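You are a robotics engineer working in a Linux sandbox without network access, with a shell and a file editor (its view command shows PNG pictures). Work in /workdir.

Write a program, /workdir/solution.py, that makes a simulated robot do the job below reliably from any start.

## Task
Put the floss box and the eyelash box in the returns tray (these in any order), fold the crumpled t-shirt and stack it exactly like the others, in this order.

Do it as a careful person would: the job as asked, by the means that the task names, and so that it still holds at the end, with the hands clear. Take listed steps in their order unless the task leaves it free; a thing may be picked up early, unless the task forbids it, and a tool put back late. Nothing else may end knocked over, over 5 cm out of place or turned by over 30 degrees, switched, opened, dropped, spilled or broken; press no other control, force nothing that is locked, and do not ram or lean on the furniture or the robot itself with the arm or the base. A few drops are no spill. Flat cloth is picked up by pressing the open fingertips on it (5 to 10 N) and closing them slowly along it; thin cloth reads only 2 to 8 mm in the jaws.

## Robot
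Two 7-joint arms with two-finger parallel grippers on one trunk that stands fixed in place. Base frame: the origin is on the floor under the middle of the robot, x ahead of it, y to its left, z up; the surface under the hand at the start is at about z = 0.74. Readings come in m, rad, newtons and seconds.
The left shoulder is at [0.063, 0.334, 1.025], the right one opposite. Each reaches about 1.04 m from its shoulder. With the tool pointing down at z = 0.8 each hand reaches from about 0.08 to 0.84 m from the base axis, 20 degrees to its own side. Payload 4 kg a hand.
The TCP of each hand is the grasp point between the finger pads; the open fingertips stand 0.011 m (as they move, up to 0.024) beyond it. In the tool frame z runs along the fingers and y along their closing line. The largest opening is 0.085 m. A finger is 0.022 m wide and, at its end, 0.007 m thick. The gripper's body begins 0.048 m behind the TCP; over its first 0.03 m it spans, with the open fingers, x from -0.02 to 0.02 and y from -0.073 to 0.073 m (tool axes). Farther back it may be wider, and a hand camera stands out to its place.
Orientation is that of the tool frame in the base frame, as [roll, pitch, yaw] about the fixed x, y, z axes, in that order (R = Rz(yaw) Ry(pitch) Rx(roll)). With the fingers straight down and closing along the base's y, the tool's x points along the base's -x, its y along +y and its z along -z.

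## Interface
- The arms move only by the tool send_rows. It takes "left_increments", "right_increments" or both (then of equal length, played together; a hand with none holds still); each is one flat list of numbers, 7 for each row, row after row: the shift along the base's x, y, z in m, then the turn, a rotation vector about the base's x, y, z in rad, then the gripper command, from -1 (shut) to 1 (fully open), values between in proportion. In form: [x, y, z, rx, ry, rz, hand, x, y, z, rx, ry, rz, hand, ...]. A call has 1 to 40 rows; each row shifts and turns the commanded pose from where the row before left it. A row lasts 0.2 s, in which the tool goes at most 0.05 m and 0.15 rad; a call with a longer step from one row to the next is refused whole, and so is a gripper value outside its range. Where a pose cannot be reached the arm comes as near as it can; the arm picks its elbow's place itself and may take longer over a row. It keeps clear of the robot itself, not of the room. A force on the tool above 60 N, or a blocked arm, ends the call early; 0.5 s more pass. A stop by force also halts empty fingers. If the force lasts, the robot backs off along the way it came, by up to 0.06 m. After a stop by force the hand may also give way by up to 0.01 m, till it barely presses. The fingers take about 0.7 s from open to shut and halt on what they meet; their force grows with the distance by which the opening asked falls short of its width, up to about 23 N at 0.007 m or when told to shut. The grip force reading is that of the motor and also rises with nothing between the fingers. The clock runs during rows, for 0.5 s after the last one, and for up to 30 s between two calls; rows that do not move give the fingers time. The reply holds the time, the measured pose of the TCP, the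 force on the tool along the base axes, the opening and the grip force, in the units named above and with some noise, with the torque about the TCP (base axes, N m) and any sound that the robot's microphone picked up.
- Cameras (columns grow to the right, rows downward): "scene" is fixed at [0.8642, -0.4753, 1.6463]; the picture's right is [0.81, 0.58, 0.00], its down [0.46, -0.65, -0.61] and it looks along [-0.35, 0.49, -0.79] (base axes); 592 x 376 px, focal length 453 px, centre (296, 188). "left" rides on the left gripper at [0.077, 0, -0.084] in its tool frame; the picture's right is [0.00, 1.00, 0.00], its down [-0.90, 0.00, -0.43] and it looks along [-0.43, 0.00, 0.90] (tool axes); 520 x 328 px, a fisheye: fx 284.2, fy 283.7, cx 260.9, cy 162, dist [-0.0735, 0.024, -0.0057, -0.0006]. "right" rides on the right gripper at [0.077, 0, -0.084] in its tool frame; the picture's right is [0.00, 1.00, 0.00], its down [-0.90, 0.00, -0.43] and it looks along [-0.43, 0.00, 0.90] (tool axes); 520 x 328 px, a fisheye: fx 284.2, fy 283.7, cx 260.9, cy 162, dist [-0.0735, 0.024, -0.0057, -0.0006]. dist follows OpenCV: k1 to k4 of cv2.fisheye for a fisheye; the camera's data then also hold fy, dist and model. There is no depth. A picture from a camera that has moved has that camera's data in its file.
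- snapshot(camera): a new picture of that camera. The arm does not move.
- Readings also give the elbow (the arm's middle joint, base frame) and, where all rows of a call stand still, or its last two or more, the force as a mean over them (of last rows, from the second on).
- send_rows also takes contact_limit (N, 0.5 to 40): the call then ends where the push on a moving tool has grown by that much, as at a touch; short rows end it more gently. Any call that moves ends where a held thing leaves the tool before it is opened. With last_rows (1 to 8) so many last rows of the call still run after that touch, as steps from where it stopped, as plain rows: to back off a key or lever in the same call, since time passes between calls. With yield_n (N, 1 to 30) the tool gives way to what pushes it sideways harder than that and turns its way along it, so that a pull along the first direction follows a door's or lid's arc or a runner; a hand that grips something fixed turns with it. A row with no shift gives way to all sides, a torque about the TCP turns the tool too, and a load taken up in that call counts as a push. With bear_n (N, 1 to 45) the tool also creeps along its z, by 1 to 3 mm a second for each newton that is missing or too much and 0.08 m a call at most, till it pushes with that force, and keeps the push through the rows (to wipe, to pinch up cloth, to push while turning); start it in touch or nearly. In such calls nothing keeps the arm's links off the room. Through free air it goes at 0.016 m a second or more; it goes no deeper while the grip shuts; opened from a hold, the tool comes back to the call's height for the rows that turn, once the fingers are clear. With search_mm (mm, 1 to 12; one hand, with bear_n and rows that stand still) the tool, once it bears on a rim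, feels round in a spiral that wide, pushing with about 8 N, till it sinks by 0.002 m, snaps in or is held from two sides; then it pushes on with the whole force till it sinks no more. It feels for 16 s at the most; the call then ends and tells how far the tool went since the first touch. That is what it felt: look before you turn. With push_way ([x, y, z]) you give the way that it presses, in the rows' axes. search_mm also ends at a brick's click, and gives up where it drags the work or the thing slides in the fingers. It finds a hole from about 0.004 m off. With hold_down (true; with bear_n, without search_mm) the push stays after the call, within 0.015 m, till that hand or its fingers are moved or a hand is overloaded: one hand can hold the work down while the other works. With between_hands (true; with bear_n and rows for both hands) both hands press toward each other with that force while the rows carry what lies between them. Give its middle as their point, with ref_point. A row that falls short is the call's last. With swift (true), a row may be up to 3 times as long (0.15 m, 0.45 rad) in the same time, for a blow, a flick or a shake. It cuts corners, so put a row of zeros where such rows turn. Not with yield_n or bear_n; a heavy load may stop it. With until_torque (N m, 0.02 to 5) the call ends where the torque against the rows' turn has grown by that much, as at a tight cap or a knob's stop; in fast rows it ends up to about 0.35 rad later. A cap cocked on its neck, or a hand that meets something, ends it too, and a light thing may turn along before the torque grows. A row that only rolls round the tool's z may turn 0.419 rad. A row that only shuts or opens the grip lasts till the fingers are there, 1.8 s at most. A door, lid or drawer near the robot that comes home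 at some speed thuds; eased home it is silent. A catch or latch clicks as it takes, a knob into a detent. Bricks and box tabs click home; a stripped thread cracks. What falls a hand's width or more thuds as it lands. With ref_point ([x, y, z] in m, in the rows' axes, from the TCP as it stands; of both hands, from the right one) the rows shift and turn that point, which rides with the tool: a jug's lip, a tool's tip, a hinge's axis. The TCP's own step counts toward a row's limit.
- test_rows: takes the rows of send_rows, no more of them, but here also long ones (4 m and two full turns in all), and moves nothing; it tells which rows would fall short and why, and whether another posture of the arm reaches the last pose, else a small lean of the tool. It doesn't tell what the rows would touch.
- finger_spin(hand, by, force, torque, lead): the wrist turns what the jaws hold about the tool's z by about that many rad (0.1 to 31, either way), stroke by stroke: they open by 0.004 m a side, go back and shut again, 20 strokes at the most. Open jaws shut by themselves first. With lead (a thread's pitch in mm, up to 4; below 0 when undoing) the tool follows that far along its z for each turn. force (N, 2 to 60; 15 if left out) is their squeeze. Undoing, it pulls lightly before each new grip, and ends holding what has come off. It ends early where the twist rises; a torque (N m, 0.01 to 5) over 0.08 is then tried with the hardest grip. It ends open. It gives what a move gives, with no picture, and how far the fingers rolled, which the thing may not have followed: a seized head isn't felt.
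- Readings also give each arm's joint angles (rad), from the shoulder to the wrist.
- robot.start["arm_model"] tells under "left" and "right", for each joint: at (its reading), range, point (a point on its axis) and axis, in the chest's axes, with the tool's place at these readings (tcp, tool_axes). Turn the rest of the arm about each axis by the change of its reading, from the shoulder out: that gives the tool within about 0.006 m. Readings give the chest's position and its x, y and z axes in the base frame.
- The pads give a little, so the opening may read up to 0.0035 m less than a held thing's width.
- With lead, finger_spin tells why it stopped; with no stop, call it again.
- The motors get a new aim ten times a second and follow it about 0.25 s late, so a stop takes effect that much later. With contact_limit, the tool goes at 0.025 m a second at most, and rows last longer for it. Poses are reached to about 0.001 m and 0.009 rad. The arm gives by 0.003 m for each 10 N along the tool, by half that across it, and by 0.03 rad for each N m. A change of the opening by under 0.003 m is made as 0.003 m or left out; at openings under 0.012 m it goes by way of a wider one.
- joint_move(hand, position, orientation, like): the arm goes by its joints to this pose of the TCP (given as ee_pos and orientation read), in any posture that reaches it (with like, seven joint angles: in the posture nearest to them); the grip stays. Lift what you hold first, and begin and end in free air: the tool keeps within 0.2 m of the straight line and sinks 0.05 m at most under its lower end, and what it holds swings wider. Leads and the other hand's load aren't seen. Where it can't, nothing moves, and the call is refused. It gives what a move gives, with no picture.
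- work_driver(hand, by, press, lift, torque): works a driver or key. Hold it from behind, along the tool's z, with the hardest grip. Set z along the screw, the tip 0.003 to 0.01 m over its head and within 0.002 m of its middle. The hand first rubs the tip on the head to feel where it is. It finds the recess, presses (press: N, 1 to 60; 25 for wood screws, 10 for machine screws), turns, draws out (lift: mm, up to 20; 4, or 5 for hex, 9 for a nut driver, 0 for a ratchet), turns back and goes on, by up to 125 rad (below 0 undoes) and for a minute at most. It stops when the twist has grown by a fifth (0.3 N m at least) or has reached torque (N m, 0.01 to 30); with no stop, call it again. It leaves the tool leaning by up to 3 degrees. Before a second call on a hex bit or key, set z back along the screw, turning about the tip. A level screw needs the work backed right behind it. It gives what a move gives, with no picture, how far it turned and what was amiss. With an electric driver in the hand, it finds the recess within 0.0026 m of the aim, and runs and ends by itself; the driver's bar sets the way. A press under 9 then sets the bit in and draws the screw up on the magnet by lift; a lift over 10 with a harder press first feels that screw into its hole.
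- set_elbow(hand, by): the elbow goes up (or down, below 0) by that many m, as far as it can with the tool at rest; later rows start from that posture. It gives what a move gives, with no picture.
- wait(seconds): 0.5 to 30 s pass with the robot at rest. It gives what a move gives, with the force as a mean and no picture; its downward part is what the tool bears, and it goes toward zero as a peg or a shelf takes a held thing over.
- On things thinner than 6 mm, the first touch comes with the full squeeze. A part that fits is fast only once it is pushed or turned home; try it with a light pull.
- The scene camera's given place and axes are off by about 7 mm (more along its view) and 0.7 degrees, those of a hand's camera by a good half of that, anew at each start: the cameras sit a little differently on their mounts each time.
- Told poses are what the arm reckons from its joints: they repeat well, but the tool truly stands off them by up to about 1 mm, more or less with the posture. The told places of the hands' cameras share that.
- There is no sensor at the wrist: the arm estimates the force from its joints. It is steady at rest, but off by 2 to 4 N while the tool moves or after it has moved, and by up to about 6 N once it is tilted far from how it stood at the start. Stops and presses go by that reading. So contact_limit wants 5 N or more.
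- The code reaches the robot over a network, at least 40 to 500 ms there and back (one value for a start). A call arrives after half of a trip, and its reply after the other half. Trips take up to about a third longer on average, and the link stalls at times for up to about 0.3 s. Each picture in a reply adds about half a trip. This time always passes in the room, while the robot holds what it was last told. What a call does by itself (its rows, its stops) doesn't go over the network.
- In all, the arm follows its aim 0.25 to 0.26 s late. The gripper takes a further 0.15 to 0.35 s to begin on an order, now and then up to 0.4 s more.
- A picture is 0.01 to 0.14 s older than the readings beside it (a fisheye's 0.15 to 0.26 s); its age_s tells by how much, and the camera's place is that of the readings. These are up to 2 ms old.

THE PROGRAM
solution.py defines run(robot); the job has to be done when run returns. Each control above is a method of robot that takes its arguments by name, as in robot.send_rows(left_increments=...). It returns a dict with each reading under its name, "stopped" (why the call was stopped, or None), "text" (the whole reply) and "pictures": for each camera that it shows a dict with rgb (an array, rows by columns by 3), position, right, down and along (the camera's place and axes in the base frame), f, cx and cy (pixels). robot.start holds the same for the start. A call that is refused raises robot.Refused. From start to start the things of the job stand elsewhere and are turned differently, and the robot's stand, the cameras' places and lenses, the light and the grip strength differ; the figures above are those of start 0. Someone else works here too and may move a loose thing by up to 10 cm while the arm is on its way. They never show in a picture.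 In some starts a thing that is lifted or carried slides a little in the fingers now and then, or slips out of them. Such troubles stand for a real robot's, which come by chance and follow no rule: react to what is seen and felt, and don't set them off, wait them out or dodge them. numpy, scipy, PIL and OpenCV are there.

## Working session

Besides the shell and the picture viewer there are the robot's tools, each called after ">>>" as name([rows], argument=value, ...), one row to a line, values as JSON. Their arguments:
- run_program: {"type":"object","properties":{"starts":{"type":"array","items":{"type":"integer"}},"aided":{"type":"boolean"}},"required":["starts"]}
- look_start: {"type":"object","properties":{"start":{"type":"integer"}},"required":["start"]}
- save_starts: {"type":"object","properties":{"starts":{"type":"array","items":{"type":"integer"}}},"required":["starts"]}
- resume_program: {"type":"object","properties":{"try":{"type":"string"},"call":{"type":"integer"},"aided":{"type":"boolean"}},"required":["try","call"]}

Start 0 reads:
clock: 0.0
left_ee_pos: [0.4921, 0.3883, 1.0243]
left_orientation: [-3.141, 0.0, -3.142]
left_ft_force: [0.0, 0.0, 0.0]
left_ft_torque: [0.0, 0.0, 0.0]
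left_grip_width: 0.0853
left_finger_force: 0.1
left_joint angles: [0.637, 0.522, 1.232, 1.562, -0.497, 1.412, -2.51]
left_elbow: [0.2389, 0.2098, 1.3861]
right_ee_pos: [0.5193, -0.1609, 1.0154]
right_orientation: [3.138, 0.0, 3.142]
right_ft_force: [0.0, 0.0, 0.0]
right_ft_torque: [0.0, 0.0, 0.0]
right_grip_width: 0.0853
right_finger_force: 0.0
right_joint angles: [-0.07, 0.552, -0.717, 1.351, 0.356, 1.367, 2.499]
right_elbow: [0.276, -0.352, 1.385]
chest position: [-0.0, 0.0001, 1.0249]
chest axes: [[1.0, 0.0, 0.0], [0.0, 1.0, 0.0], [0.0, 0.0, 1.0]]
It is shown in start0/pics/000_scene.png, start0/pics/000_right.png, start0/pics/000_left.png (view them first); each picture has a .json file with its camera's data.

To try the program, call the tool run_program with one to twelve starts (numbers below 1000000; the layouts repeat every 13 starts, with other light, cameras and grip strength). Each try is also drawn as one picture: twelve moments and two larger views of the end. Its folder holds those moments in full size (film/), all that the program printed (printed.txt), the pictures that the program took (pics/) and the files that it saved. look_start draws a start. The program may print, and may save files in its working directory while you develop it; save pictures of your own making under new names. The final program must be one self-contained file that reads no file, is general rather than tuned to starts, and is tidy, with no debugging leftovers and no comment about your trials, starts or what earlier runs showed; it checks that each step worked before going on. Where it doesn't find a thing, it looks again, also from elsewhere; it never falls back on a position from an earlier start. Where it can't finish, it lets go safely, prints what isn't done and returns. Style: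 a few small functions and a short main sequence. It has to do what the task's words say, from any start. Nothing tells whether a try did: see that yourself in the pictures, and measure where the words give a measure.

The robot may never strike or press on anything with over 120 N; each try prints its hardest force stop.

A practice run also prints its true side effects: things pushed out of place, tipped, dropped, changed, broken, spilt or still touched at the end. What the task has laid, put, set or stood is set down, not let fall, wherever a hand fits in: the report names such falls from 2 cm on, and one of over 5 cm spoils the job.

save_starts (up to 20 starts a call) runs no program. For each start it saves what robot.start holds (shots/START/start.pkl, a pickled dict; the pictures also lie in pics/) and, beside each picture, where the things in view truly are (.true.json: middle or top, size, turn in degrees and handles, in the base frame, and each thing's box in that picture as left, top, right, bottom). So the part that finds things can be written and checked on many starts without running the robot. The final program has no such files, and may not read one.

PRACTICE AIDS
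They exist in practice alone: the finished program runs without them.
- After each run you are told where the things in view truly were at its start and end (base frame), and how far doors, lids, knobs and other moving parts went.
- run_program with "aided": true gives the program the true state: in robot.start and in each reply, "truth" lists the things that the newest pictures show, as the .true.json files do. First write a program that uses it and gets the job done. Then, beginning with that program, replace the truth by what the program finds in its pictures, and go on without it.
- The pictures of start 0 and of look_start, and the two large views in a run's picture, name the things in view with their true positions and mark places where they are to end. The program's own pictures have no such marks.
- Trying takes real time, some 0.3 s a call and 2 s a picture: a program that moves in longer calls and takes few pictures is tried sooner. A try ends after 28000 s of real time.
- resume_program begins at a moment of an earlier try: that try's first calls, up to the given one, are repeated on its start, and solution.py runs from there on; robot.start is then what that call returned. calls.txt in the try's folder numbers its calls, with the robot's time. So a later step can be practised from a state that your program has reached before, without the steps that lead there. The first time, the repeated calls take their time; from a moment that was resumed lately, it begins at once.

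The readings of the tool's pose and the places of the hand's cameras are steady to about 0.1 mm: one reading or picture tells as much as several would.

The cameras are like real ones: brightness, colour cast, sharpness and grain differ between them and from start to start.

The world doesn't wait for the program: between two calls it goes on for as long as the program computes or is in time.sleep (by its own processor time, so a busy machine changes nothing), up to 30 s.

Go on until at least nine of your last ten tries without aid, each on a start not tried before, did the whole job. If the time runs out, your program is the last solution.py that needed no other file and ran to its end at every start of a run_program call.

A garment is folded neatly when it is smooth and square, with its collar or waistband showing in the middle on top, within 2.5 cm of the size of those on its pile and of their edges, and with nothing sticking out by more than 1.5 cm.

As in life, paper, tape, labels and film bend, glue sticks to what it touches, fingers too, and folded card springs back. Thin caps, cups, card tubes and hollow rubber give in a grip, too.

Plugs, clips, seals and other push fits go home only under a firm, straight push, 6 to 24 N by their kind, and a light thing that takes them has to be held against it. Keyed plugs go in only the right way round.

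```bash
cd /workdir; ls -laR . | head -50; cat start0/pics/*.json; nproc; free -g; python3 -c "import numpy, scipy, cv2, PIL; print(numpy.__version__, scipy.__version__, cv2.__version__, PIL.__version__)"
```

```text
.:
total 16
drwxr-xr-x  4 agent agent 4096 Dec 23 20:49 .
drwxr-xr-x 22 root  root  4096 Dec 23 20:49 ..
drwxr-xr-x  2 agent agent 4096 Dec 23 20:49 pics
drwxr-xr-x  3 agent agent 4096 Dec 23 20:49 start0

./pics:
total 8
drwxr-xr-x 2 agent agent 4096 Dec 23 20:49 .
drwxr-xr-x 4 agent agent 4096 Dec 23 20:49 ..

./start0:
total 12
drwxr-xr-x 3 agent agent 4096 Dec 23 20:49 .
drwxr-xr-x 4 agent agent 4096 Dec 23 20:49 ..
drwxr-xr-x 2 agent agent 4096 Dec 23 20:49 pics

./start0/pics:
total 844
drwxr-xr-x 2 agent agent   4096 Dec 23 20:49 .
drwxr-xr-x 3 agent agent   4096 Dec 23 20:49 ..
-rw-r--r-- 1 agent agent    270 Jan  1  1970 000_left.json
-rw-r--r-- 1 agent agent 241294 Jan  1  1970 000_left.png
-rw-r--r-- 1 agent agent    274 Jan  1  1970 000_right.json
-rw-r--r-- 1 agent agent 244702 Jan  1  1970 000_right.png
-rw-r--r-- 1 agent agent    198 Jan  1  1970 000_scene.json
-rw-r--r-- 1 agent agent 352551 Jan  1  1970 000_scene.png
{"position": [0.4156, 0.388, 1.1087], "right": [-0.002, 1.0, 0.0005], "down": [0.9022, 0.0016, 0.4313], "along": [0.4313, 0.0013, -0.9022], "f": 284.2, "cx": 260.9, "cy": 162.0, "fy": 283.7, "dist": [-0.0735, 0.024, -0.0057, -0.0006], "model": "fisheye", "age_s": 0.201}{"position": [0.4413, -0.1613, 1.1001], "right": [-0.0011, 1.0, 0.0043], "down": [0.9021, -0.0008, 0.4317], "along": [0.4317, 0.0045, -0.9021], "f": 284.2, "cx": 260.9, "cy": 162.0, "fy": 283.7, "dist": [-0.0735, 0.024, -0.0057, -0.0006], "model": "fisheye", "age_s": 0.205}{"position": [0.8642, -0.4753, 1.6463], "right": [0.8137, 0.5813, 0.0], "down": [0.4617, -0.6462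, -0.6077], "along": [-0.3533, 0.4945, -0.7942], "f": 453.4, "cx": 296.0, "cy": 188.0, "age_s": 0.132}2
               total        used        free      shared  buff/cache   available
Mem:               3           0           3           0           0           3
Swap:              0           0           0
2.3.5 1.16.1 4.12.0 12.3.0
```

View /workdir/start0/pics/000_scene.png

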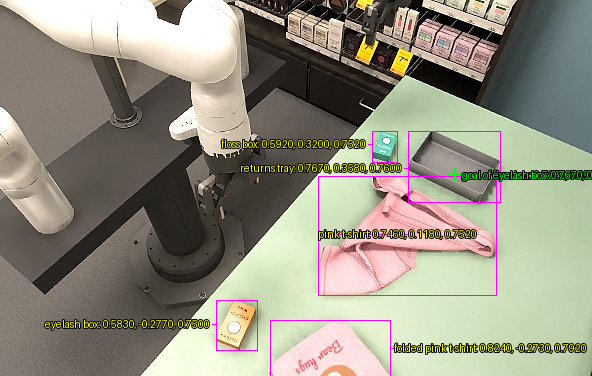

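View /workdir/start0/pics/000_right.png

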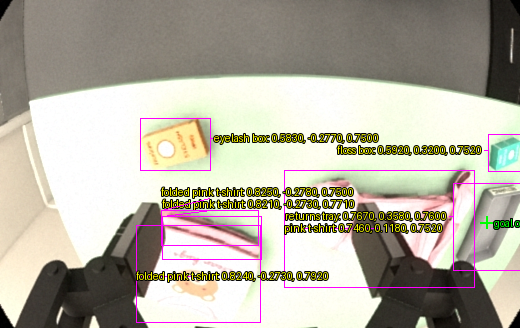

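View /workdir/start0/pics/000_left.png

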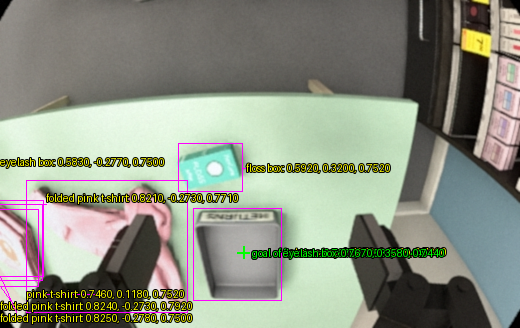

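>>> save_starts(starts=[0,1,2,3,4,5,6,7,8,9,10,11,12,13,14,15,16,17,18,19])

```text
shots/0: start.pkl, pics/000_scene.true.json, pics/000_right.true.json, pics/000_left.true.json
shots/1: start.pkl, pics/000_scene.true.json, pics/000_right.true.json, pics/000_left.true.json
shots/2: start.pkl, pics/000_scene.true.json, pics/000_right.true.json, pics/000_left.true.json
shots/3: start.pkl, pics/000_scene.true.json, pics/000_right.true.json, pics/000_left.true.json
shots/4: start.pkl, pics/000_scene.true.json, pics/000_right.true.json, pics/000_left.true.json
shots/5: start.pkl, pics/000_scene.true.json, pics/000_right.true.json, pics/000_left.true.json
shots/6: start.pkl, pics/000_scene.true.json, pics/000_right.true.json, pics/000_left.true.json
shots/7: start.pkl, pics/000_scene.true.json, pics/000_right.true.json, pics/000_left.true.json
shots/8: start.pkl, pics/000_scene.true.json, pics/000_right.true.json, pics/000_left.true.json
shots/9: start.pkl, pics/000_scene.true.json, pics/000_right.true.json, pics/000_left.true.json
shots/10: start.pkl, pics/000_scene.true.json, pics/000_right.true.json, pics/000_left.true.json
shots/11: start.pkl, pics/000_scene.true.json, pics/000_right.true.json, pics/000_left.true.json
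shots/12: start.pkl, pics/000_scene.true.json, pics/000_right.true.json, pics/000_left.true.json
shots/13: start.pkl, pics/000_scene.true.json, pics/000_right.true.json, pics/000_left.true.json
shots/14: start.pkl, pics/000_scene.true.json, pics/000_right.true.json, pics/000_left.true.json
shots/15: start.pkl, pics/000_scene.true.json, pics/000_right.true.json, pics/000_left.true.json
shots/16: start.pkl, pics/000_scene.true.json, pics/000_right.true.json, pics/000_left.true.json
shots/17: start.pkl, pics/000_scene.true.json, pics/000_right.true.json, pics/000_left.true.json
shots/18: start.pkl, pics/000_scene.true.json, pics/000_right.true.json, pics/000_left.true.json
shots/19: start.pkl, pics/000_scene.true.json, pics/000_right.true.json, pics/000_left.true.json
```

>>> look_start(start=1)

```text
clock: 0.0
left_ee_pos: [0.5163, 0.2552, 1.0348]
left_orientation: [3.141, 0.0, 3.141]
left_ft_force: [0.0, 0.0, 0.0]
left_ft_torque: [0.0, 0.0, 0.0]
left_grip_width: 0.0852
left_finger_force: 0.1
left_joint angles: [-0.278, 0.468, -0.695, 1.401, 0.298, 1.379, 2.721]
left_elbow: [0.237, 0.3881, 1.402]
right_ee_pos: [0.4407, -0.1314, 1.0831]
right_orientation: [-3.14, 0.0, -3.142]
right_ft_force: [0.0, 0.0, 0.0]
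right_ft_torque: [0.0, 0.0, 0.0]
right_grip_width: 0.0852
right_finger_force: 0.0
right_joint angles: [0.082, 0.335, -0.571, 1.389, 0.18, 1.47, 2.494]
right_elbow: [0.1951, -0.325, 1.423]
chest position: [0.0, -0.0002, 1.0245]
chest axes: [[1.0, 0.0, 0.0], [0.0, 1.0, 0.0], [0.0, 0.0, 1.0]]
pictures: runs/002_start1/pics/000_scene.png, runs/002_start1/pics/000_right.png, runs/002_start1/pics/000_left.png
```

```bash
cd /workdir; ls shots/0 shots/0/pics; cat shots/0/pics/*.true.json; python3 -c "
import pickle
s=pickle.load(open('shots/0/start.pkl','rb'))
for k,v in s.items():
    if k=='pictures':
        for c,p in v.items(): print(c,{a:(b if a!='rgb' else b.shape) for a,b in p.items()})
    else: print(k,':',v)
"; pip list 2>/dev/null; which gcc g++ clang
```

```text
shots/0:
pics
start.pkl

shots/0/pics:
000_left.json
000_left.png
000_left.true.json
000_right.json
000_right.png
000_right.true.json
000_scene.json
000_scene.png
000_scene.true.json
{"time_s": 0.0, "things": [{"name": "floss box", "centre": [0.592, 0.32, 0.752], "size": [0.045, 0.024, 0.08], "yaw": 15.0, "tilt": 90, "foot_top_z": [0.74, 0.764], "box": [178, 143, 242, 191]}, {"name": "returns", "top": [0.767, 0.358, 0.744], "size": [0.124, 0.184], "yaw": -89.0}, {"name": "eyelash box", "centre": [0.583, -0.277, 0.75], "size": [0.05, 0.02, 0.085], "yaw": -165.0, "tilt": 90, "foot_top_z": [0.74, 0.76], "box": [-28, 147, -6, 178]}, {"name": "pink t-shirt", "centre": [0.746, 0.118, 0.752], "corners": [[0.676, 0.244, 0.747], [0.633, -0.038, 0.766], [0.676, -0.122, 0.742], [0.943, 0.194, 0.751]], "top_z": 0.788, "own_corners": [[0.893, 0.18, 0.762], [0.693, 0.121, 0.771], [0.688, -0.119, 0.741], [0.626, 0.206, 0.753]], "lies_open": 0.42, "neck": [0.801, 0.107, 0.742], "box": [26, 180, 187, 312]}, {"name": "returns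 tray", "centre": [0.767, 0.358, 0.76], "size": [0.13, 0.19, 0.04], "yaw": -89.0, "tilt": 0, "foot_top_z": [0.74, 0.78], "box": [193, 208, 281, 300]}, {"name": "folded pink t-shirt", "centre": [0.824, -0.273, 0.792], "size": [0.189, 0.229, 0.021], "yaw": -111.0, "tilt": 0, "foot_top_z": [0.782, 0.802], "box": [-18, 209, 38, 286]}, {"name": "folded pink t-shirt", "centre": [0.821, -0.273, 0.771], "size": [0.189, 0.229, 0.021], "yaw": -110.0, "tilt": 0, "foot_top_z": [0.758, 0.783], "box": [-14, 204, 42, 280]}, {"name": "folded pink t-shirt", "centre": [0.825, -0.278, 0.75], "size": [0.189, 0.229, 0.021], "yaw": -112.0, "tilt": 0, "foot_top_z": [0.738, 0.762], "box": [-10, 200, 43, 276]}]}{"time_s": 0.0, "things": [{"name": "floss box", "centre": [0.592, 0.32, 0.752], "size": [0.045, 0.024, 0.08], "yaw": 15.0, "tilt": 90, "foot_top_z": [0.74, 0.764], "box": [488, 134, 520, 171]}, {"name": "returns", "top": [0.767, 0.358, 0.744], "size": [0.124, 0.184], "yaw": -89.0}, {"name": "eyelash box", "centre": [0.583, -0.277, 0.75], "size": [0.05, 0.02, 0.085], "yaw": -165.0, "tilt": 90, "foot_top_z": [0.74, 0.76], "box": [140, 118, 210, 170]}, {"name": "pink t-shirt", "centre": [0.746, 0.118, 0.752], "corners": [[0.676, 0.244, 0.747], [0.633, -0.038, 0.766], [0.676, -0.122, 0.742], [0.943, 0.194, 0.751]], "top_z": 0.788, "own_corners": [[0.893, 0.18, 0.762], [0.693, 0.121, 0.771], [0.688, -0.119, 0.741], [0.626, 0.206, 0.753]], "lies_open": 0.42, "neck": [0.801, 0.107, 0.742], "box": [284, 170, 474, 287]}, {"name": "returns tray", "centre": [0.767, 0.358, 0.76], "size": [0.13, 0.19, 0.04], "yaw": -89.0, "tilt": 0, "foot_top_z": [0.74, 0.78], "box": [453, 183, 523, 270]}, {"name": "folded pink t-shirt", "centre": [0.824, -0.273, 0.792], "size": [0.189, 0.229, 0.021], "yaw": -111.0,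 "tilt": 0, "foot_top_z": [0.782, 0.802], "box": [136, 225, 260, 322]}, {"name": "folded pink t-shirt", "centre": [0.821, -0.273, 0.771], "size": [0.189, 0.229, 0.021], "yaw": -110.0, "tilt": 0, "foot_top_z": [0.758, 0.783], "box": [162, 216, 261, 259]}, {"name": "folded pink t-shirt", "centre": [0.825, -0.278, 0.75], "size": [0.189, 0.229, 0.021], "yaw": -112.0, "tilt": 0, "foot_top_z": [0.738, 0.762], "box": [161, 210, 258, 245]}]}{"time_s": 0.0, "things": [{"name": "floss box", "centre": [0.592, 0.32, 0.752], "size": [0.045, 0.024, 0.08], "yaw": 15.0, "tilt": 90, "foot_top_z": [0.74, 0.764], "box": [372, 131, 397, 162]}, {"name": "returns", "top": [0.767, 0.358, 0.744], "size": [0.124, 0.184], "yaw": -89.0}, {"name": "eyelash box", "centre": [0.583, -0.277, 0.75], "size": [0.05, 0.02, 0.085], "yaw": -165.0, "tilt": 90, "foot_top_z": [0.74, 0.76], "box": [216, 300, 257, 350]}, {"name": "pink t-shirt", "centre": [0.746, 0.118, 0.752], "corners": [[0.676, 0.244, 0.747], [0.633, -0.038, 0.766], [0.676, -0.122, 0.742], [0.943, 0.194, 0.751]], "top_z": 0.788, "own_corners": [[0.893, 0.18, 0.762], [0.693, 0.121, 0.771], [0.688, -0.119, 0.741], [0.626, 0.206, 0.753]], "lies_open": 0.42, "neck": [0.801, 0.107, 0.742], "box": [318, 176, 496, 295]}, {"name": "returns tray", "centre": [0.767, 0.358, 0.76], "size": [0.13, 0.19, 0.04], "yaw": -89.0, "tilt": 0, "foot_top_z": [0.74, 0.78], "box": [408, 131, 500, 202]}, {"name": "folded pink t-shirt", "centre": [0.824, -0.273, 0.792], "size": [0.189, 0.229, 0.021], "yaw": -111.0, "tilt": 0, "foot_top_z": [0.782, 0.802], "box": [270, 320, 390, 376]}, {"name": "folded pink t-shirt", "centre": [0.821, -0.273, 0.771], "size": [0.189, 0.229, 0.021], "yaw": -110.0, "tilt": 0, "foot_top_z": [0.758, 0.783]}, {"name": "folded pink t-shirt", "centre":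 [0.825, -0.278, 0.75], "size": [0.189, 0.229, 0.021], "yaw": -112.0, "tilt": 0, "foot_top_z": [0.738, 0.762]}]}stopped : None
text : clock: 0.0
left_ee_pos: [0.4921, 0.3883, 1.0243]
left_orientation: [-3.141, 0.0, -3.142]
left_ft_force: [0.0, 0.0, 0.0]
left_ft_torque: [0.0, 0.0, 0.0]
left_grip_width: 0.0853
left_finger_force: 0.1
left_joint angles: [0.637, 0.522, 1.232, 1.562, -0.497, 1.412, -2.51]
left_elbow: [0.2389, 0.2098, 1.3861]
right_ee_pos: [0.5193, -0.1609, 1.0154]
right_orientation: [3.138, 0.0, 3.142]
right_ft_force: [0.0, 0.0, 0.0]
right_ft_torque: [0.0, 0.0, 0.0]
right_grip_width: 0.0853
right_finger_force: 0.0
right_joint angles: [-0.07, 0.552, -0.717, 1.351, 0.356, 1.367, 2.499]
right_elbow: [0.276, -0.352, 1.385]
chest position: [-0.0, 0.0001, 1.0249]
chest axes: [[1.0, 0.0, 0.0], [0.0, 1.0, 0.0], [0.0, 0.0, 1.0]]
clock : 0.0
left_ee_pos : [0.4921, 0.3883, 1.0243]
left_orientation : [-3.141, 0.0, -3.142]
left_ft_force : [0.0, 0.0, 0.0]
left_ft_torque : [0.0, 0.0, 0.0]
left_grip_width : 0.0853
left_finger_force : 0.1
left_joint angles : [0.637, 0.522, 1.232, 1.562, -0.497, 1.412, -2.51]
left_elbow : [0.2389, 0.2098, 1.3861]
right_ee_pos : [0.5193, -0.1609, 1.0154]
right_orientation : [3.138, 0.0, 3.142]
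right_ft_force : [0.0, 0.0, 0.0]
right_ft_torque : [0.0, 0.0, 0.0]
right_grip_width : 0.0853
right_finger_force : 0.0
right_joint angles : [-0.07, 0.552, -0.717, 1.351, 0.356, 1.367, 2.499]
right_elbow : [0.276, -0.352, 1.385]
chest position : [-0.0, 0.0001, 1.0249]
chest axes : [[1.0, 0.0, 0.0], [0.0, 1.0, 0.0], [0.0, 0.0, 1.0]]
scene {'position': array([ 0.8642, -0.4753,  1.6463]), 'right': array([0.8137, 0.5813, 0.    ]), 'down': array([ 0.4617, -0.6462, -0.6077]), 'along': array([-0.3533,  0.4945, -0.7942]), 'f': 453.4, 'cx': 296.0, 'cy': 188.0, 'age_s': 0.132, 'rgb': (376, 592, 3)}
right {'position': array([ 0.4413, -0.1613,  1.1001]), 'right': array([-0.0011,  1.    ,  0.0043]), 'down': array([ 9.021e-01, -8.000e-04,  4.317e-01]), 'along': array([ 0.4317,  0.0045, -0.9021]), 'f': 284.2, 'cx': 260.9, 'cy': 162.0, 'fy': 283.7, 'dist': array([-0.0735,  0.024 , -0.0057, -0.0006]), 'model': 'fisheye', 'age_s': 0.205, 'rgb': (328, 520, 3)}
left {'position': array([0.4156, 0.388 , 1.1087]), 'right': array([-2.e-03,  1.e+00,  5.e-04]), 'down': array([0.9022, 0.0016, 0.4313]), 'along': array([ 0.4313,  0.0013, -0.9022]), 'f': 284.2, 'cx': 260.9, 'cy': 162.0, 'fy': 283.7, 'dist': array([-0.0735,  0.024 , -0.0057, -0.0006]), 'model': 'fisheye', 'age_s': 0.201, 'rgb': (328, 520, 3)}
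arm_model : {'left': {'at': [0.63722, 0.52273, 1.2322, 1.56137, -0.49742, 1.41197, -2.50909], 'range': [[-3.05433, 3.05433], [-2.19911, 2.19911], [-3.05433, 3.05433], [0.03491, 2.53073], [-3.05433, 3.05433], [-2.04204, 2.04204], [-3.05433, 3.05433]], 'point': [[0.06, 0.33, -0.1284], [0.0632, 0.3343, 0.0], [0.1514, 0.277, 0.1823], [0.2387, 0.2097, 0.3616], [0.4076, 0.3266, 0.3257], [0.4921, 0.3883, 0.309], [0.4923, 0.3882, 0.1416]], 'axis': [[0.0, 0.0, -1.0], [0.595, 0.8037, 0.0], [0.4012, -0.297, 0.8665], [-0.4592, 0.7532, 0.4709], [0.7963, 0.584, -0.1577], [-0.5915, 0.8063, -0.0004], [0.0006, -0.0001, -1.0]], 'slides': [False, False, False, False, False, False, False], 'tcp': [0.4924, 0.3882, -0.0005], 'tool_axes': [[-1.0, -0.0004, -0.0006], [-0.0004, 1.0, -0.0001], [0.0006, -0.0001, -1.0]]}, 'right': {'at': [-0.07016, 0.5517, -0.71663, 1.35071, 0.3564, 1.36694, 2.49914], 'range': [[-3.05433, 3.05433], [-2.19911, 2.19911], [-3.05433, 3.05433], [0.03491, 2.53073], [-3.05433, 3.05433], [-2.04204, 2.04204], [-3.05433, 3.05433]], 'point': [[0.06, -0.33, -0.1284], [0.0596, -0.3354, 0.0], [0.1692, -0.3495, 0.1792], [0.276, -0.3521, 0.3605], [0.4362, -0.2246, 0.3211], [0.5191, -0.1623, 0.3], [0.5192, -0.1615, 0.1325]], 'axis': [[0.0, 0.0, 1.0], [0.0701, 0.9975, 0.0], [-0.5229, 0.0367, -0.8516], [-0.5052, 0.7913, 0.3443], [-0.7842, -0.5875, 0.1997], [-0.5992, 0.8006, 0.0026], [-0.0007, -0.0037, 1.0]], 'slides': [False, False, False, False, False, False, False], 'tcp': [0.5193, -0.161, -0.0095], 'tool_axes': [[-1.0, 0.0001, -0.0007], [0.0001, 1.0, 0.0037], [0.0007, 0.0037, -1.0]]}}which: no gcc in (/usr/local/sbin:/usr/local/bin:/usr/sbin:/usr/bin:/sbin:/bin)
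which: no g++ in (/usr/local/sbin:/usr/local/bin:/usr/sbin:/usr/bin:/sbin:/bin)
which: no clang in (/usr/local/sbin:/usr/local/bin:/usr/sbin:/usr/bin:/sbin:/bin)
```

```bash
cd /workdir; mkdir -p tmp; python3 -c "
from PIL import Image
for name,rng in (('a',range(0,6)),('b',range(6,12)),('c',range(12,18))):
    W=Image.new('RGB',(592*3,376*2))
    for k,i in enumerate(rng):
        W.paste(Image.open(f'shots/{i}/pics/000_scene.png'),((k%3)*592,(k//3)*376))
    W.save(f'tmp/scene_{name}.png')
"
```

```text
(no output)
```

View /workdir/tmp/scene_a.png

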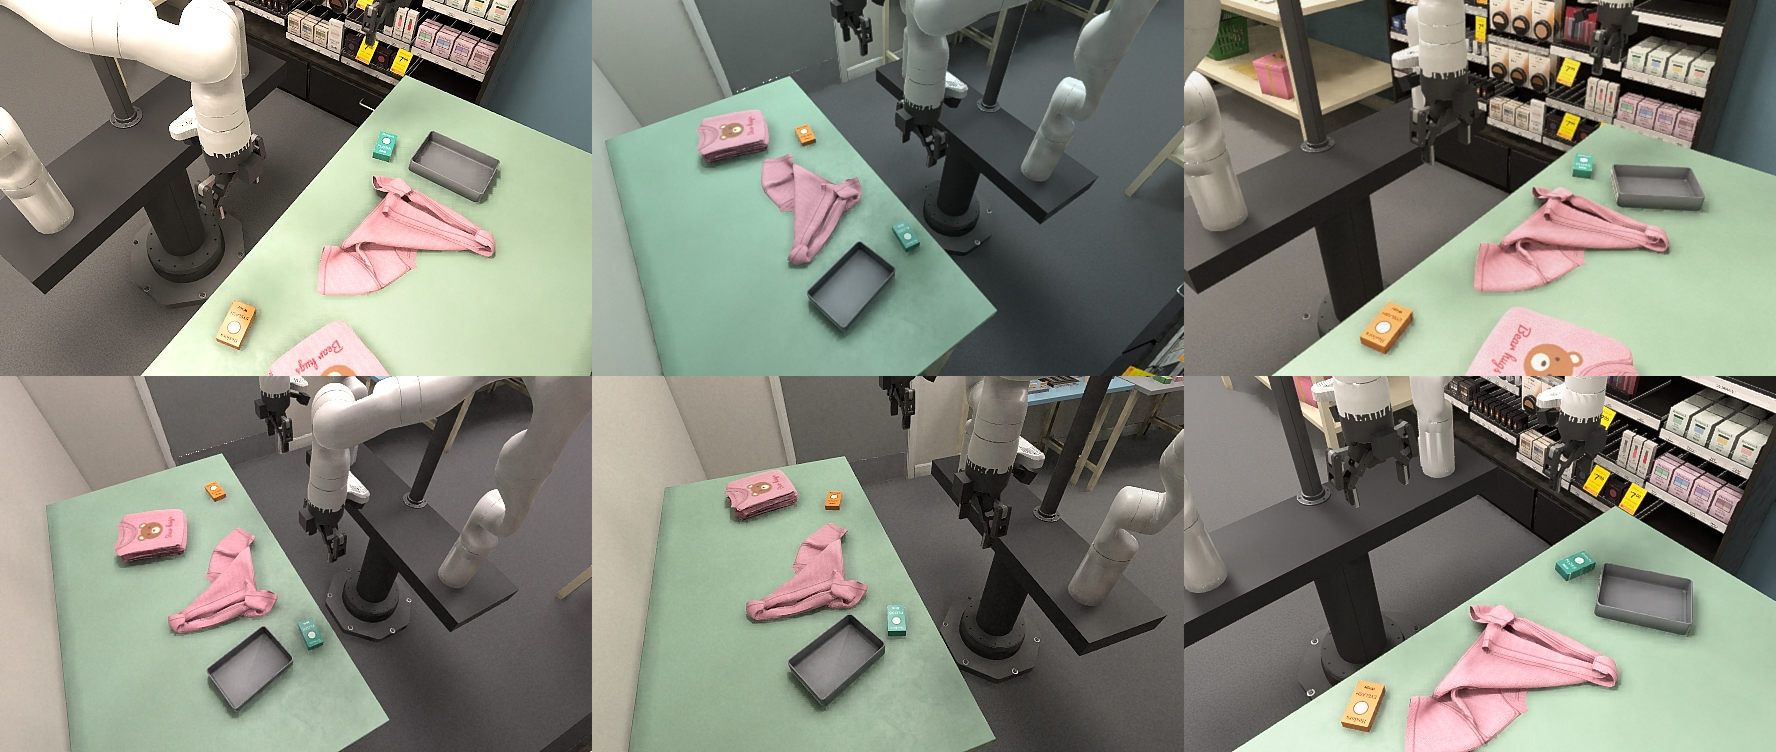

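View /workdir/tmp/scene_b.png

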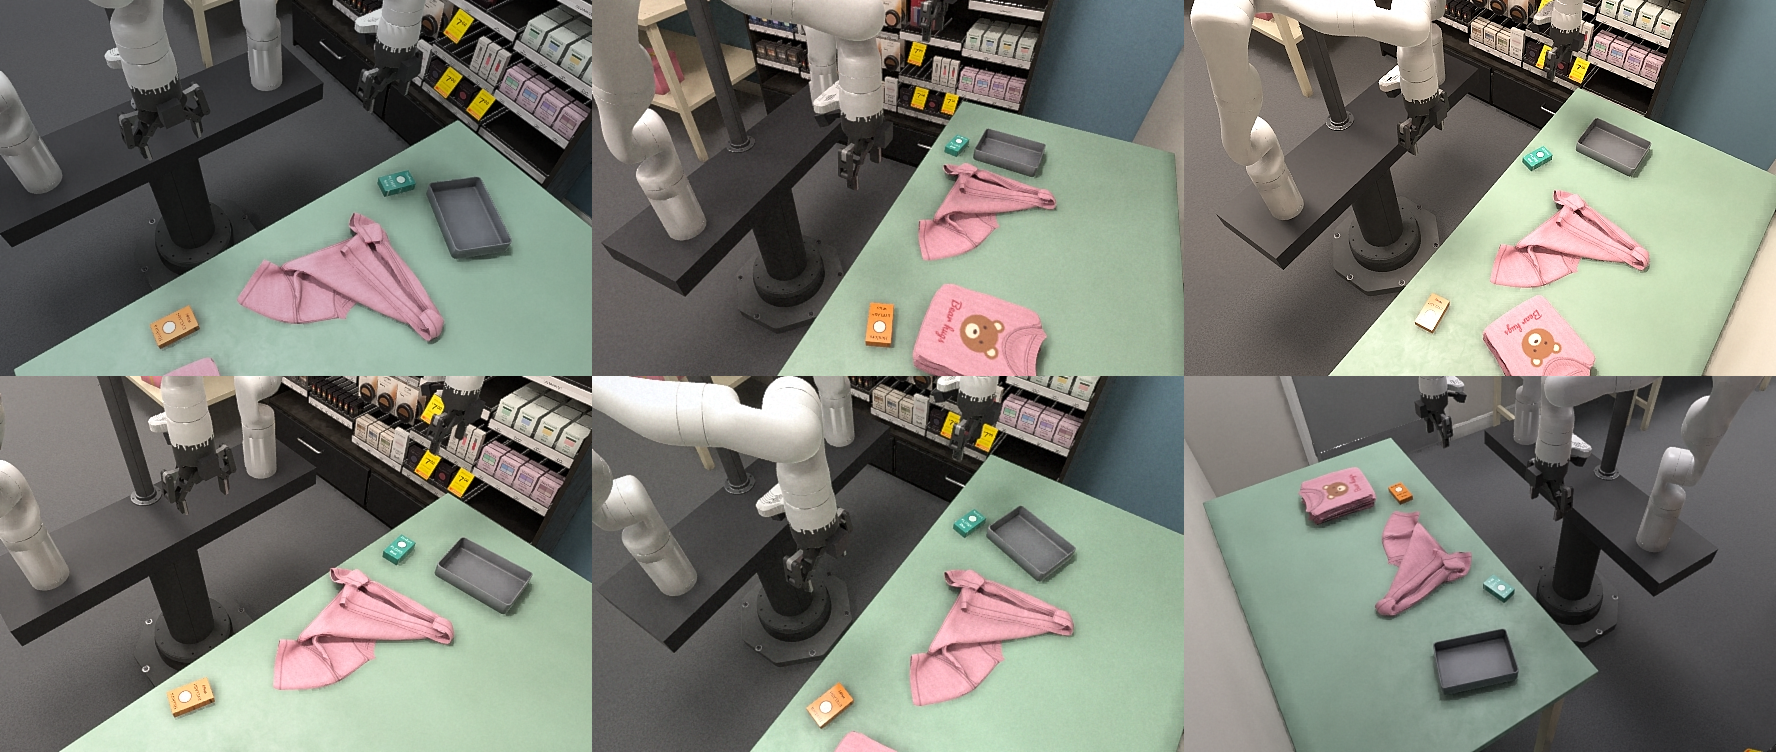

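View /workdir/tmp/scene_c.png

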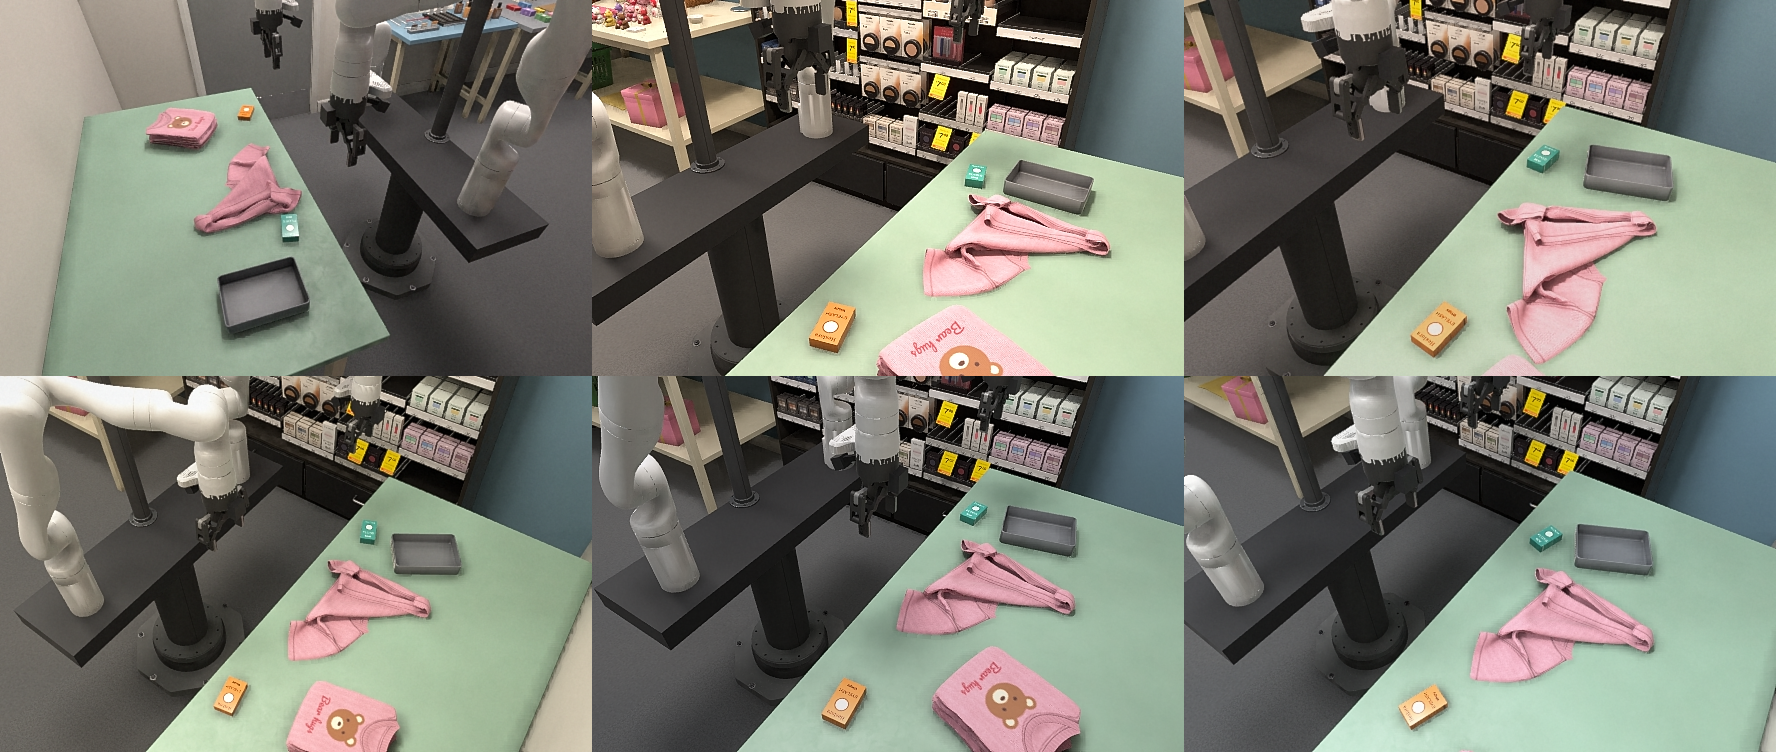

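```bash
cd /workdir; python3 -c "
import json,pickle
for i in range(20):
    T={}
    for c in ('scene','left','right'):
        for t in json.load(open(f'shots/{i}/pics/000_{c}.true.json'))['things']:
            t.pop('box',None)
            T[(t['name'],str(t.get('centre')))]=t
    s=pickle.load(open(f'shots/{i}/start.pkl','rb'))
    print('---',i,s['left_ee_pos'],s['right_ee_pos'],s['chest position'],s['pictures']['scene']['position'])
    for t in T.values():
        if t['name']=='returns': continue
        if 'corners' in t: print('  ',t['name'],t['centre'],t['lies_open'],t['top_z'])
        else: print('  ',t['name'],t['centre'],t.get('size'),t.get('yaw'),t.get('tilt'))
"
```

```text
--- 0 [0.4921, 0.3883, 1.0243] [0.5193, -0.1609, 1.0154] [-0.0, 0.0001, 1.0249] [ 0.8642 -0.4753  1.6463]
   floss box [0.592, 0.32, 0.752] [0.045, 0.024, 0.08] 15.0 90
   eyelash box [0.583, -0.277, 0.75] [0.05, 0.02, 0.085] -165.0 90
   pink t-shirt [0.746, 0.118, 0.752] 0.42 0.788
   returns tray [0.767, 0.358, 0.76] [0.13, 0.19, 0.04] -89.0 0
   folded pink t-shirt [0.824, -0.273, 0.792] [0.189, 0.229, 0.021] -111.0 0
   folded pink t-shirt [0.821, -0.273, 0.771] [0.189, 0.229, 0.021] -110.0 0
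   folded pink t-shirt [0.825, -0.278, 0.75] [0.189, 0.229, 0.021] -112.0 0
--- 1 [0.5163, 0.2552, 1.0348] [0.4407, -0.1314, 1.0831] [0.0, -0.0002, 1.0245] [0.8787 0.6554 1.5639]
   floss box [0.56, 0.291, 0.752] [0.045, 0.024, 0.08] -7.0 90
   eyelash box [0.607, -0.238, 0.75] [0.05, 0.02, 0.085] 172.0 90
   pink t-shirt [0.715, 0.03, 0.752] 0.42 0.788
   returns tray [0.754, 0.329, 0.76] [0.13, 0.19, 0.04] -75.0 0
--- 2 [0.5635, 0.42, 0.9963] [0.5326, -0.1108, 0.9929] [-0.0001, 0.0002, 1.0248] [ 1.0475 -0.6517  1.4159]
   floss box [0.573, 0.348, 0.752] [0.045, 0.024, 0.08] 25.0 90
   eyelash box [0.572, -0.317, 0.75] [0.05, 0.02, 0.085] -167.0 90
   pink t-shirt [0.672, 0.094, 0.752] 0.42 0.788
   returns tray [0.758, 0.358, 0.76] [0.13, 0.19, 0.04] -56.0 0
   folded pink t-shirt [0.849, -0.242, 0.792] [0.189, 0.229, 0.021] -80.0 0
   folded pink t-shirt [0.849, -0.237, 0.771] [0.189, 0.229, 0.021] -79.0 0
   folded pink t-shirt [0.857, -0.242, 0.75] [0.189, 0.229, 0.021] -81.0 0
--- 3 [0.4983, 0.2161, 1.0253] [0.4349, -0.1499, 1.0613] [0.0, 0.0002, 1.0249] [0.7697 0.6202 1.6207]
   floss box [0.562, 0.297, 0.752] [0.045, 0.024, 0.08] -5.0 90
   eyelash box [0.604, -0.387, 0.75] [0.05, 0.02, 0.085] -173.0 90
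   pink t-shirt [0.701, 0.046, 0.752] 0.42 0.788
   returns tray [0.746, 0.31, 0.76] [0.13, 0.19, 0.04] -76.0 0
--- 4 [0.4529, 0.3009, 1.0633] [0.4341, -0.151, 1.0863] [-0.0, -0.0001, 1.0247] [0.7856 0.7342 1.5009]
   floss box [0.588, 0.247, 0.752] [0.045, 0.024, 0.08] -18.0 90
   eyelash box [0.616, -0.31, 0.75] [0.05, 0.02, 0.085] 159.0 90
   pink t-shirt [0.743, 0.032, 0.752] 0.42 0.788
   returns tray [0.753, 0.304, 0.76] [0.13, 0.19, 0.04] -64.0 0
--- 5 [0.5502, 0.3008, 0.9879] [0.4542, -0.0678, 1.0861] [-0.0001, -0.0001, 1.0247] [ 1.0684 -0.3757  1.5727]
   floss box [0.583, 0.322, 0.752] [0.045, 0.024, 0.08] -11.0 90
   eyelash box [0.573, -0.231, 0.75] [0.05, 0.02, 0.085] -143.0 90
   pink t-shirt [0.677, 0.02, 0.752] 0.42 0.788
   returns tray [0.747, 0.352, 0.76] [0.13, 0.19, 0.04] -57.0 0
--- 6 [0.524, 0.3441, 1.0141] [0.4516, -0.0868, 1.0813] [0.0001, -0.0001, 1.0249] [ 1.0425 -0.2298  1.6994]
   floss box [0.574, 0.383, 0.752] [0.045, 0.024, 0.08] -17.0 90
   eyelash box [0.598, -0.225, 0.75] [0.05, 0.02, 0.085] 175.0 90
   pink t-shirt [0.707, 0.141, 0.752] 0.42 0.788
   returns tray [0.742, 0.448, 0.76] [0.13, 0.19, 0.04] -115.0 0
--- 7 [0.4534, 0.3005, 1.0886] [0.5088, -0.1903, 0.9953] [0.0001, 0.0, 1.0249] [ 0.8129 -0.7086  1.5032]
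   floss box [0.569, 0.292, 0.752] [0.045, 0.024, 0.08] -9.0 90
   eyelash box [0.625, -0.354, 0.75] [0.05, 0.02, 0.085] -159.0 90
   pink t-shirt [0.698, 0.085, 0.752] 0.42 0.788
   folded pink t-shirt [0.821, -0.31, 0.792] [0.189, 0.229, 0.021] -88.0 0
   folded pink t-shirt [0.822, -0.308, 0.771] [0.189, 0.229, 0.021] -87.0 0
   folded pink t-shirt [0.827, -0.315, 0.75] [0.189, 0.229, 0.021] -90.0 0
   returns tray [0.726, 0.322, 0.76] [0.13, 0.19, 0.04] -91.0 0
--- 8 [0.5218, 0.3477, 1.0008] [0.4424, -0.1259, 1.0887] [0.0002, 0.0, 1.0249] [ 0.9973 -0.6778  1.9399]
   floss box [0.552, 0.221, 0.752] [0.045, 0.024, 0.08] -20.0 90
   eyelash box [0.6, -0.345, 0.75] [0.05, 0.02, 0.085] -172.0 90
   pink t-shirt [0.77, 0.035, 0.752] 0.42 0.788
   returns tray [0.719, 0.387, 0.76] [0.13, 0.19, 0.04] -89.0 0
--- 9 [0.5402, 0.5234, 1.007] [0.3749, -0.0278, 1.0375] [0.0, 0.0, 1.0246] [ 1.0405 -0.3425  1.6534]
   floss box [0.563, 0.392, 0.752] [0.045, 0.024, 0.08] 8.0 90
   eyelash box [0.567, -0.233, 0.75] [0.05, 0.02, 0.085] 164.0 90
   pink t-shirt [0.652, 0.161, 0.752] 0.41 0.788
   returns tray [0.753, 0.48, 0.76] [0.13, 0.19, 0.04] -81.0 0
--- 10 [0.53, 0.2409, 0.9942] [0.4934, -0.2298, 1.0304] [-0.0001, 0.0001, 1.0248] [ 0.8402 -0.5286  1.6727]
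   floss box [0.578, 0.235, 0.752] [0.045, 0.024, 0.08] -15.0 90
   eyelash box [0.573, -0.362, 0.75] [0.05, 0.02, 0.085] 164.0 90
   pink t-shirt [0.743, -0.013, 0.752] 0.42 0.788
   returns tray [0.739, 0.258, 0.76] [0.13, 0.19, 0.04] -108.0 0
   folded pink t-shirt [0.76, -0.456, 0.792] [0.189, 0.229, 0.021] -85.0 0
   folded pink t-shirt [0.761, -0.452, 0.771] [0.189, 0.229, 0.021] -84.0 0
--- 11 [0.4661, 0.2787, 1.0484] [0.5185, -0.1599, 1.0112] [-0.0001, 0.0001, 1.0248] [1.0479 0.9239 1.8147]
   floss box [0.565, 0.236, 0.752] [0.045, 0.024, 0.08] 15.0 90
   eyelash box [0.614, -0.287, 0.75] [0.05, 0.02, 0.085] -179.0 90
   pink t-shirt [0.701, 0.024, 0.752] 0.42 0.788
   folded pink t-shirt [0.807, -0.368, 0.792] [0.189, 0.229, 0.021] -95.0 0
   folded pink t-shirt [0.806, -0.371, 0.771] [0.189, 0.229, 0.021] -93.0 0
   returns tray [0.745, 0.4, 0.76] [0.13, 0.19, 0.04] -109.0 0
   folded pink t-shirt [0.811, -0.379, 0.75] [0.189, 0.229, 0.021] -96.0 0
--- 12 [0.4796, 0.255, 1.0057] [0.5122, -0.1817, 1.0477] [0.0003, -0.0002, 1.0248] [0.7902 0.8006 1.4802]
   floss box [0.604, 0.231, 0.752] [0.045, 0.024, 0.08] -15.0 90
   eyelash box [0.571, -0.399, 0.75] [0.05, 0.02, 0.085] 153.0 90
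   pink t-shirt [0.658, 0.046, 0.752] 0.42 0.788
   returns tray [0.728, 0.4, 0.76] [0.13, 0.19, 0.04] -92.0 0
   folded pink t-shirt [0.829, -0.346, 0.792] [0.189, 0.229, 0.021] -122.0 0
   folded pink t-shirt [0.826, -0.341, 0.771] [0.189, 0.229, 0.021] -121.0 0
--- 13 [0.5094, 0.3643, 1.0925] [0.439, -0.137, 1.0845] [-0.0, -0.0, 1.0247] [ 0.9424 -0.6951  1.367 ]
   floss box [0.592, 0.32, 0.752] [0.045, 0.024, 0.08] 15.0 90
   eyelash box [0.583, -0.277, 0.75] [0.05, 0.02, 0.085] -165.0 90
   pink t-shirt [0.746, 0.118, 0.752] 0.42 0.788
   returns tray [0.767, 0.358, 0.76] [0.13, 0.19, 0.04] -89.0 0
--- 14 [0.5319, 0.2743, 1.0016] [0.4395, -0.1346, 1.0451] [0.0001, -0.0, 1.0247] [ 0.9037 -0.6236  1.4426]
   floss box [0.56, 0.291, 0.752] [0.045, 0.024, 0.08] -7.0 90
   eyelash box [0.607, -0.238, 0.75] [0.05, 0.02, 0.085] 172.0 90
   pink t-shirt [0.715, 0.03, 0.752] 0.42 0.788
   returns tray [0.754, 0.329, 0.76] [0.13, 0.19, 0.04] -75.0 0
--- 15 [0.4873, 0.3942, 1.0296] [0.4417, -0.1269, 1.081] [0.0001, 0.0, 1.0246] [ 1.0239 -0.6873  1.929 ]
   floss box [0.573, 0.348, 0.752] [0.045, 0.024, 0.08] 25.0 90
   eyelash box [0.572, -0.317, 0.75] [0.05, 0.02, 0.085] -167.0 90
   pink t-shirt [0.672, 0.094, 0.752] 0.42 0.788
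   returns tray [0.758, 0.358, 0.76] [0.13, 0.19, 0.04] -56.0 0
--- 16 [0.5477, 0.3554, 1.0057] [0.5237, -0.1432, 0.998] [0.0, 0.0, 1.0247] [ 0.9064 -0.7097  1.5151]
   floss box [0.562, 0.297, 0.752] [0.045, 0.024, 0.08] -5.0 90
   eyelash box [0.604, -0.387, 0.75] [0.05, 0.02, 0.085] -173.0 90
   pink t-shirt [0.701, 0.046, 0.752] 0.42 0.788
   returns tray [0.746, 0.31, 0.76] [0.13, 0.19, 0.04] -76.0 0
   folded pink t-shirt [0.872, -0.253, 0.792] [0.189, 0.229, 0.021] -107.0 0
   folded pink t-shirt [0.869, -0.257, 0.771] [0.189, 0.229, 0.021] -106.0 0
   folded pink t-shirt [0.873, -0.262, 0.75] [0.189, 0.229, 0.021] -108.0 0
--- 17 [0.4129, 0.2023, 1.0857] [0.4401, -0.134, 1.0462] [-0.0001, -0.0, 1.0248] [ 0.916  -0.5481  1.5965]
   floss box [0.588, 0.247, 0.752] [0.045, 0.024, 0.08] -18.0 90
   eyelash box [0.616, -0.31, 0.75] [0.05, 0.02, 0.085] 159.0 90
   pink t-shirt [0.743, 0.032, 0.752] 0.42 0.788
--- 18 [0.5296, 0.335, 0.9884] [0.4506, -0.0895, 1.0797] [-0.0, -0.0001, 1.0246] [ 0.8712 -0.4056  1.6595]
   floss box [0.583, 0.322, 0.752] [0.045, 0.024, 0.08] -11.0 90
   eyelash box [0.573, -0.231, 0.75] [0.05, 0.02, 0.085] -143.0 90
   pink t-shirt [0.677, 0.02, 0.752] 0.42 0.788
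   returns tray [0.747, 0.352, 0.76] [0.13, 0.19, 0.04] -57.0 0
--- 19 [0.4934, 0.3878, 1.0371] [0.5323, -0.1119, 0.9872] [0.0002, -0.0001, 1.0246] [1.027  0.8355 1.4108]
   floss box [0.574, 0.383, 0.752] [0.045, 0.024, 0.08] -17.0 90
   eyelash box [0.598, -0.225, 0.75] [0.05, 0.02, 0.085] 175.0 90
   pink t-shirt [0.707, 0.141, 0.752] 0.42 0.788
   folded pink t-shirt [0.801, -0.289, 0.792] [0.189, 0.229, 0.021] -98.0 0
   folded pink t-shirt [0.8, -0.294, 0.771] [0.189, 0.229, 0.021] -97.0 0
   returns tray [0.742, 0.448, 0.76] [0.13, 0.19, 0.04] -115.0 0
   folded pink t-shirt [0.805, -0.303, 0.75] [0.189, 0.229, 0.021] -99.0 0
```

```bash
cd /workdir; python3 -c "
from PIL import Image
a=Image.open('shots/13/pics/000_scene.png').crop((270,170,550,376)).resize((1120,824),Image.LANCZOS)
b=Image.open('shots/16/pics/000_scene.png').crop((320,250,510,376)).resize((760,504),Image.LANCZOS)
W=Image.new('RGB',(1880,824)); W.paste(a,(0,0)); W.paste(b,(1120,0)); W.save('tmp/z.png')
import json,numpy as np
for i in range(13):
    for t in json.load(open(f'shots/{i}/pics/000_scene.true.json'))['things']:
        if 'corners' in t:
            oc=np.array(t['own_corners']); d=oc[0]-oc[2]
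            print(i,t['own_corners'],t['neck'],round(np.degrees(np.arctan2(d[1],d[0]))),np.linalg.norm(d).round(3))
"
```

```text
0 [[0.893, 0.18, 0.762], [0.693, 0.121, 0.771], [0.688, -0.119, 0.741], [0.626, 0.206, 0.753]] [0.801, 0.107, 0.742] 56 0.363
1 [[0.812, 0.156, 0.763], [0.667, 0.007, 0.771], [0.78, -0.206, 0.741], [0.568, 0.048, 0.753]] [0.769, 0.047, 0.742] 85 0.364
2 [[0.812, 0.171, 0.763], [0.619, 0.092, 0.771], [0.637, -0.148, 0.741], [0.544, 0.169, 0.753]] [0.728, 0.088, 0.742] 61 0.365
3 [[0.856, 0.083, 0.762], [0.649, 0.058, 0.771], [0.603, -0.178, 0.741], [0.597, 0.153, 0.753]] [0.753, 0.026, 0.742] 46 0.364
4 [[0.894, 0.083, 0.762], [0.69, 0.04, 0.771], [0.666, -0.2, 0.741], [0.63, 0.129, 0.753]] [0.797, 0.017, 0.742] 51 0.364
5 [[0.791, 0.131, 0.763], [0.626, 0.004, 0.771], [0.708, -0.222, 0.741], [0.533, 0.058, 0.753]] [0.732, 0.03, 0.742] 77 0.363
6 [[0.858, 0.189, 0.762], [0.654, 0.148, 0.771], [0.628, -0.091, 0.741], [0.595, 0.238, 0.753]] [0.761, 0.125, 0.742] 51 0.363
7 [[0.841, 0.155, 0.763], [0.645, 0.086, 0.771], [0.652, -0.155, 0.741], [0.574, 0.167, 0.753]] [0.754, 0.077, 0.742] 59 0.364
8 [[0.924, 0.075, 0.763], [0.717, 0.046, 0.771], [0.677, -0.191, 0.741], [0.664, 0.14, 0.753]] [0.822, 0.016, 0.742] 47 0.364
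9 [[0.773, 0.264, 0.763], [0.6, 0.148, 0.771], [0.666, -0.083, 0.741], [0.511, 0.209, 0.753]] [0.708, 0.166, 0.742] 73 0.364
10 [[0.876, 0.074, 0.763], [0.69, -0.019, 0.771], [0.726, -0.257, 0.741], [0.61, 0.053, 0.753]] [0.799, -0.015, 0.742] 66 0.364
11 [[0.836, 0.109, 0.762], [0.648, 0.019, 0.771], [0.68, -0.219, 0.741], [0.568, 0.092, 0.753]] [0.757, 0.022, 0.742] 65 0.364
12 [[0.799, 0.119, 0.763], [0.604, 0.045, 0.771], [0.617, -0.196, 0.741], [0.532, 0.124, 0.753]] [0.713, 0.039, 0.742] 60 0.364
```

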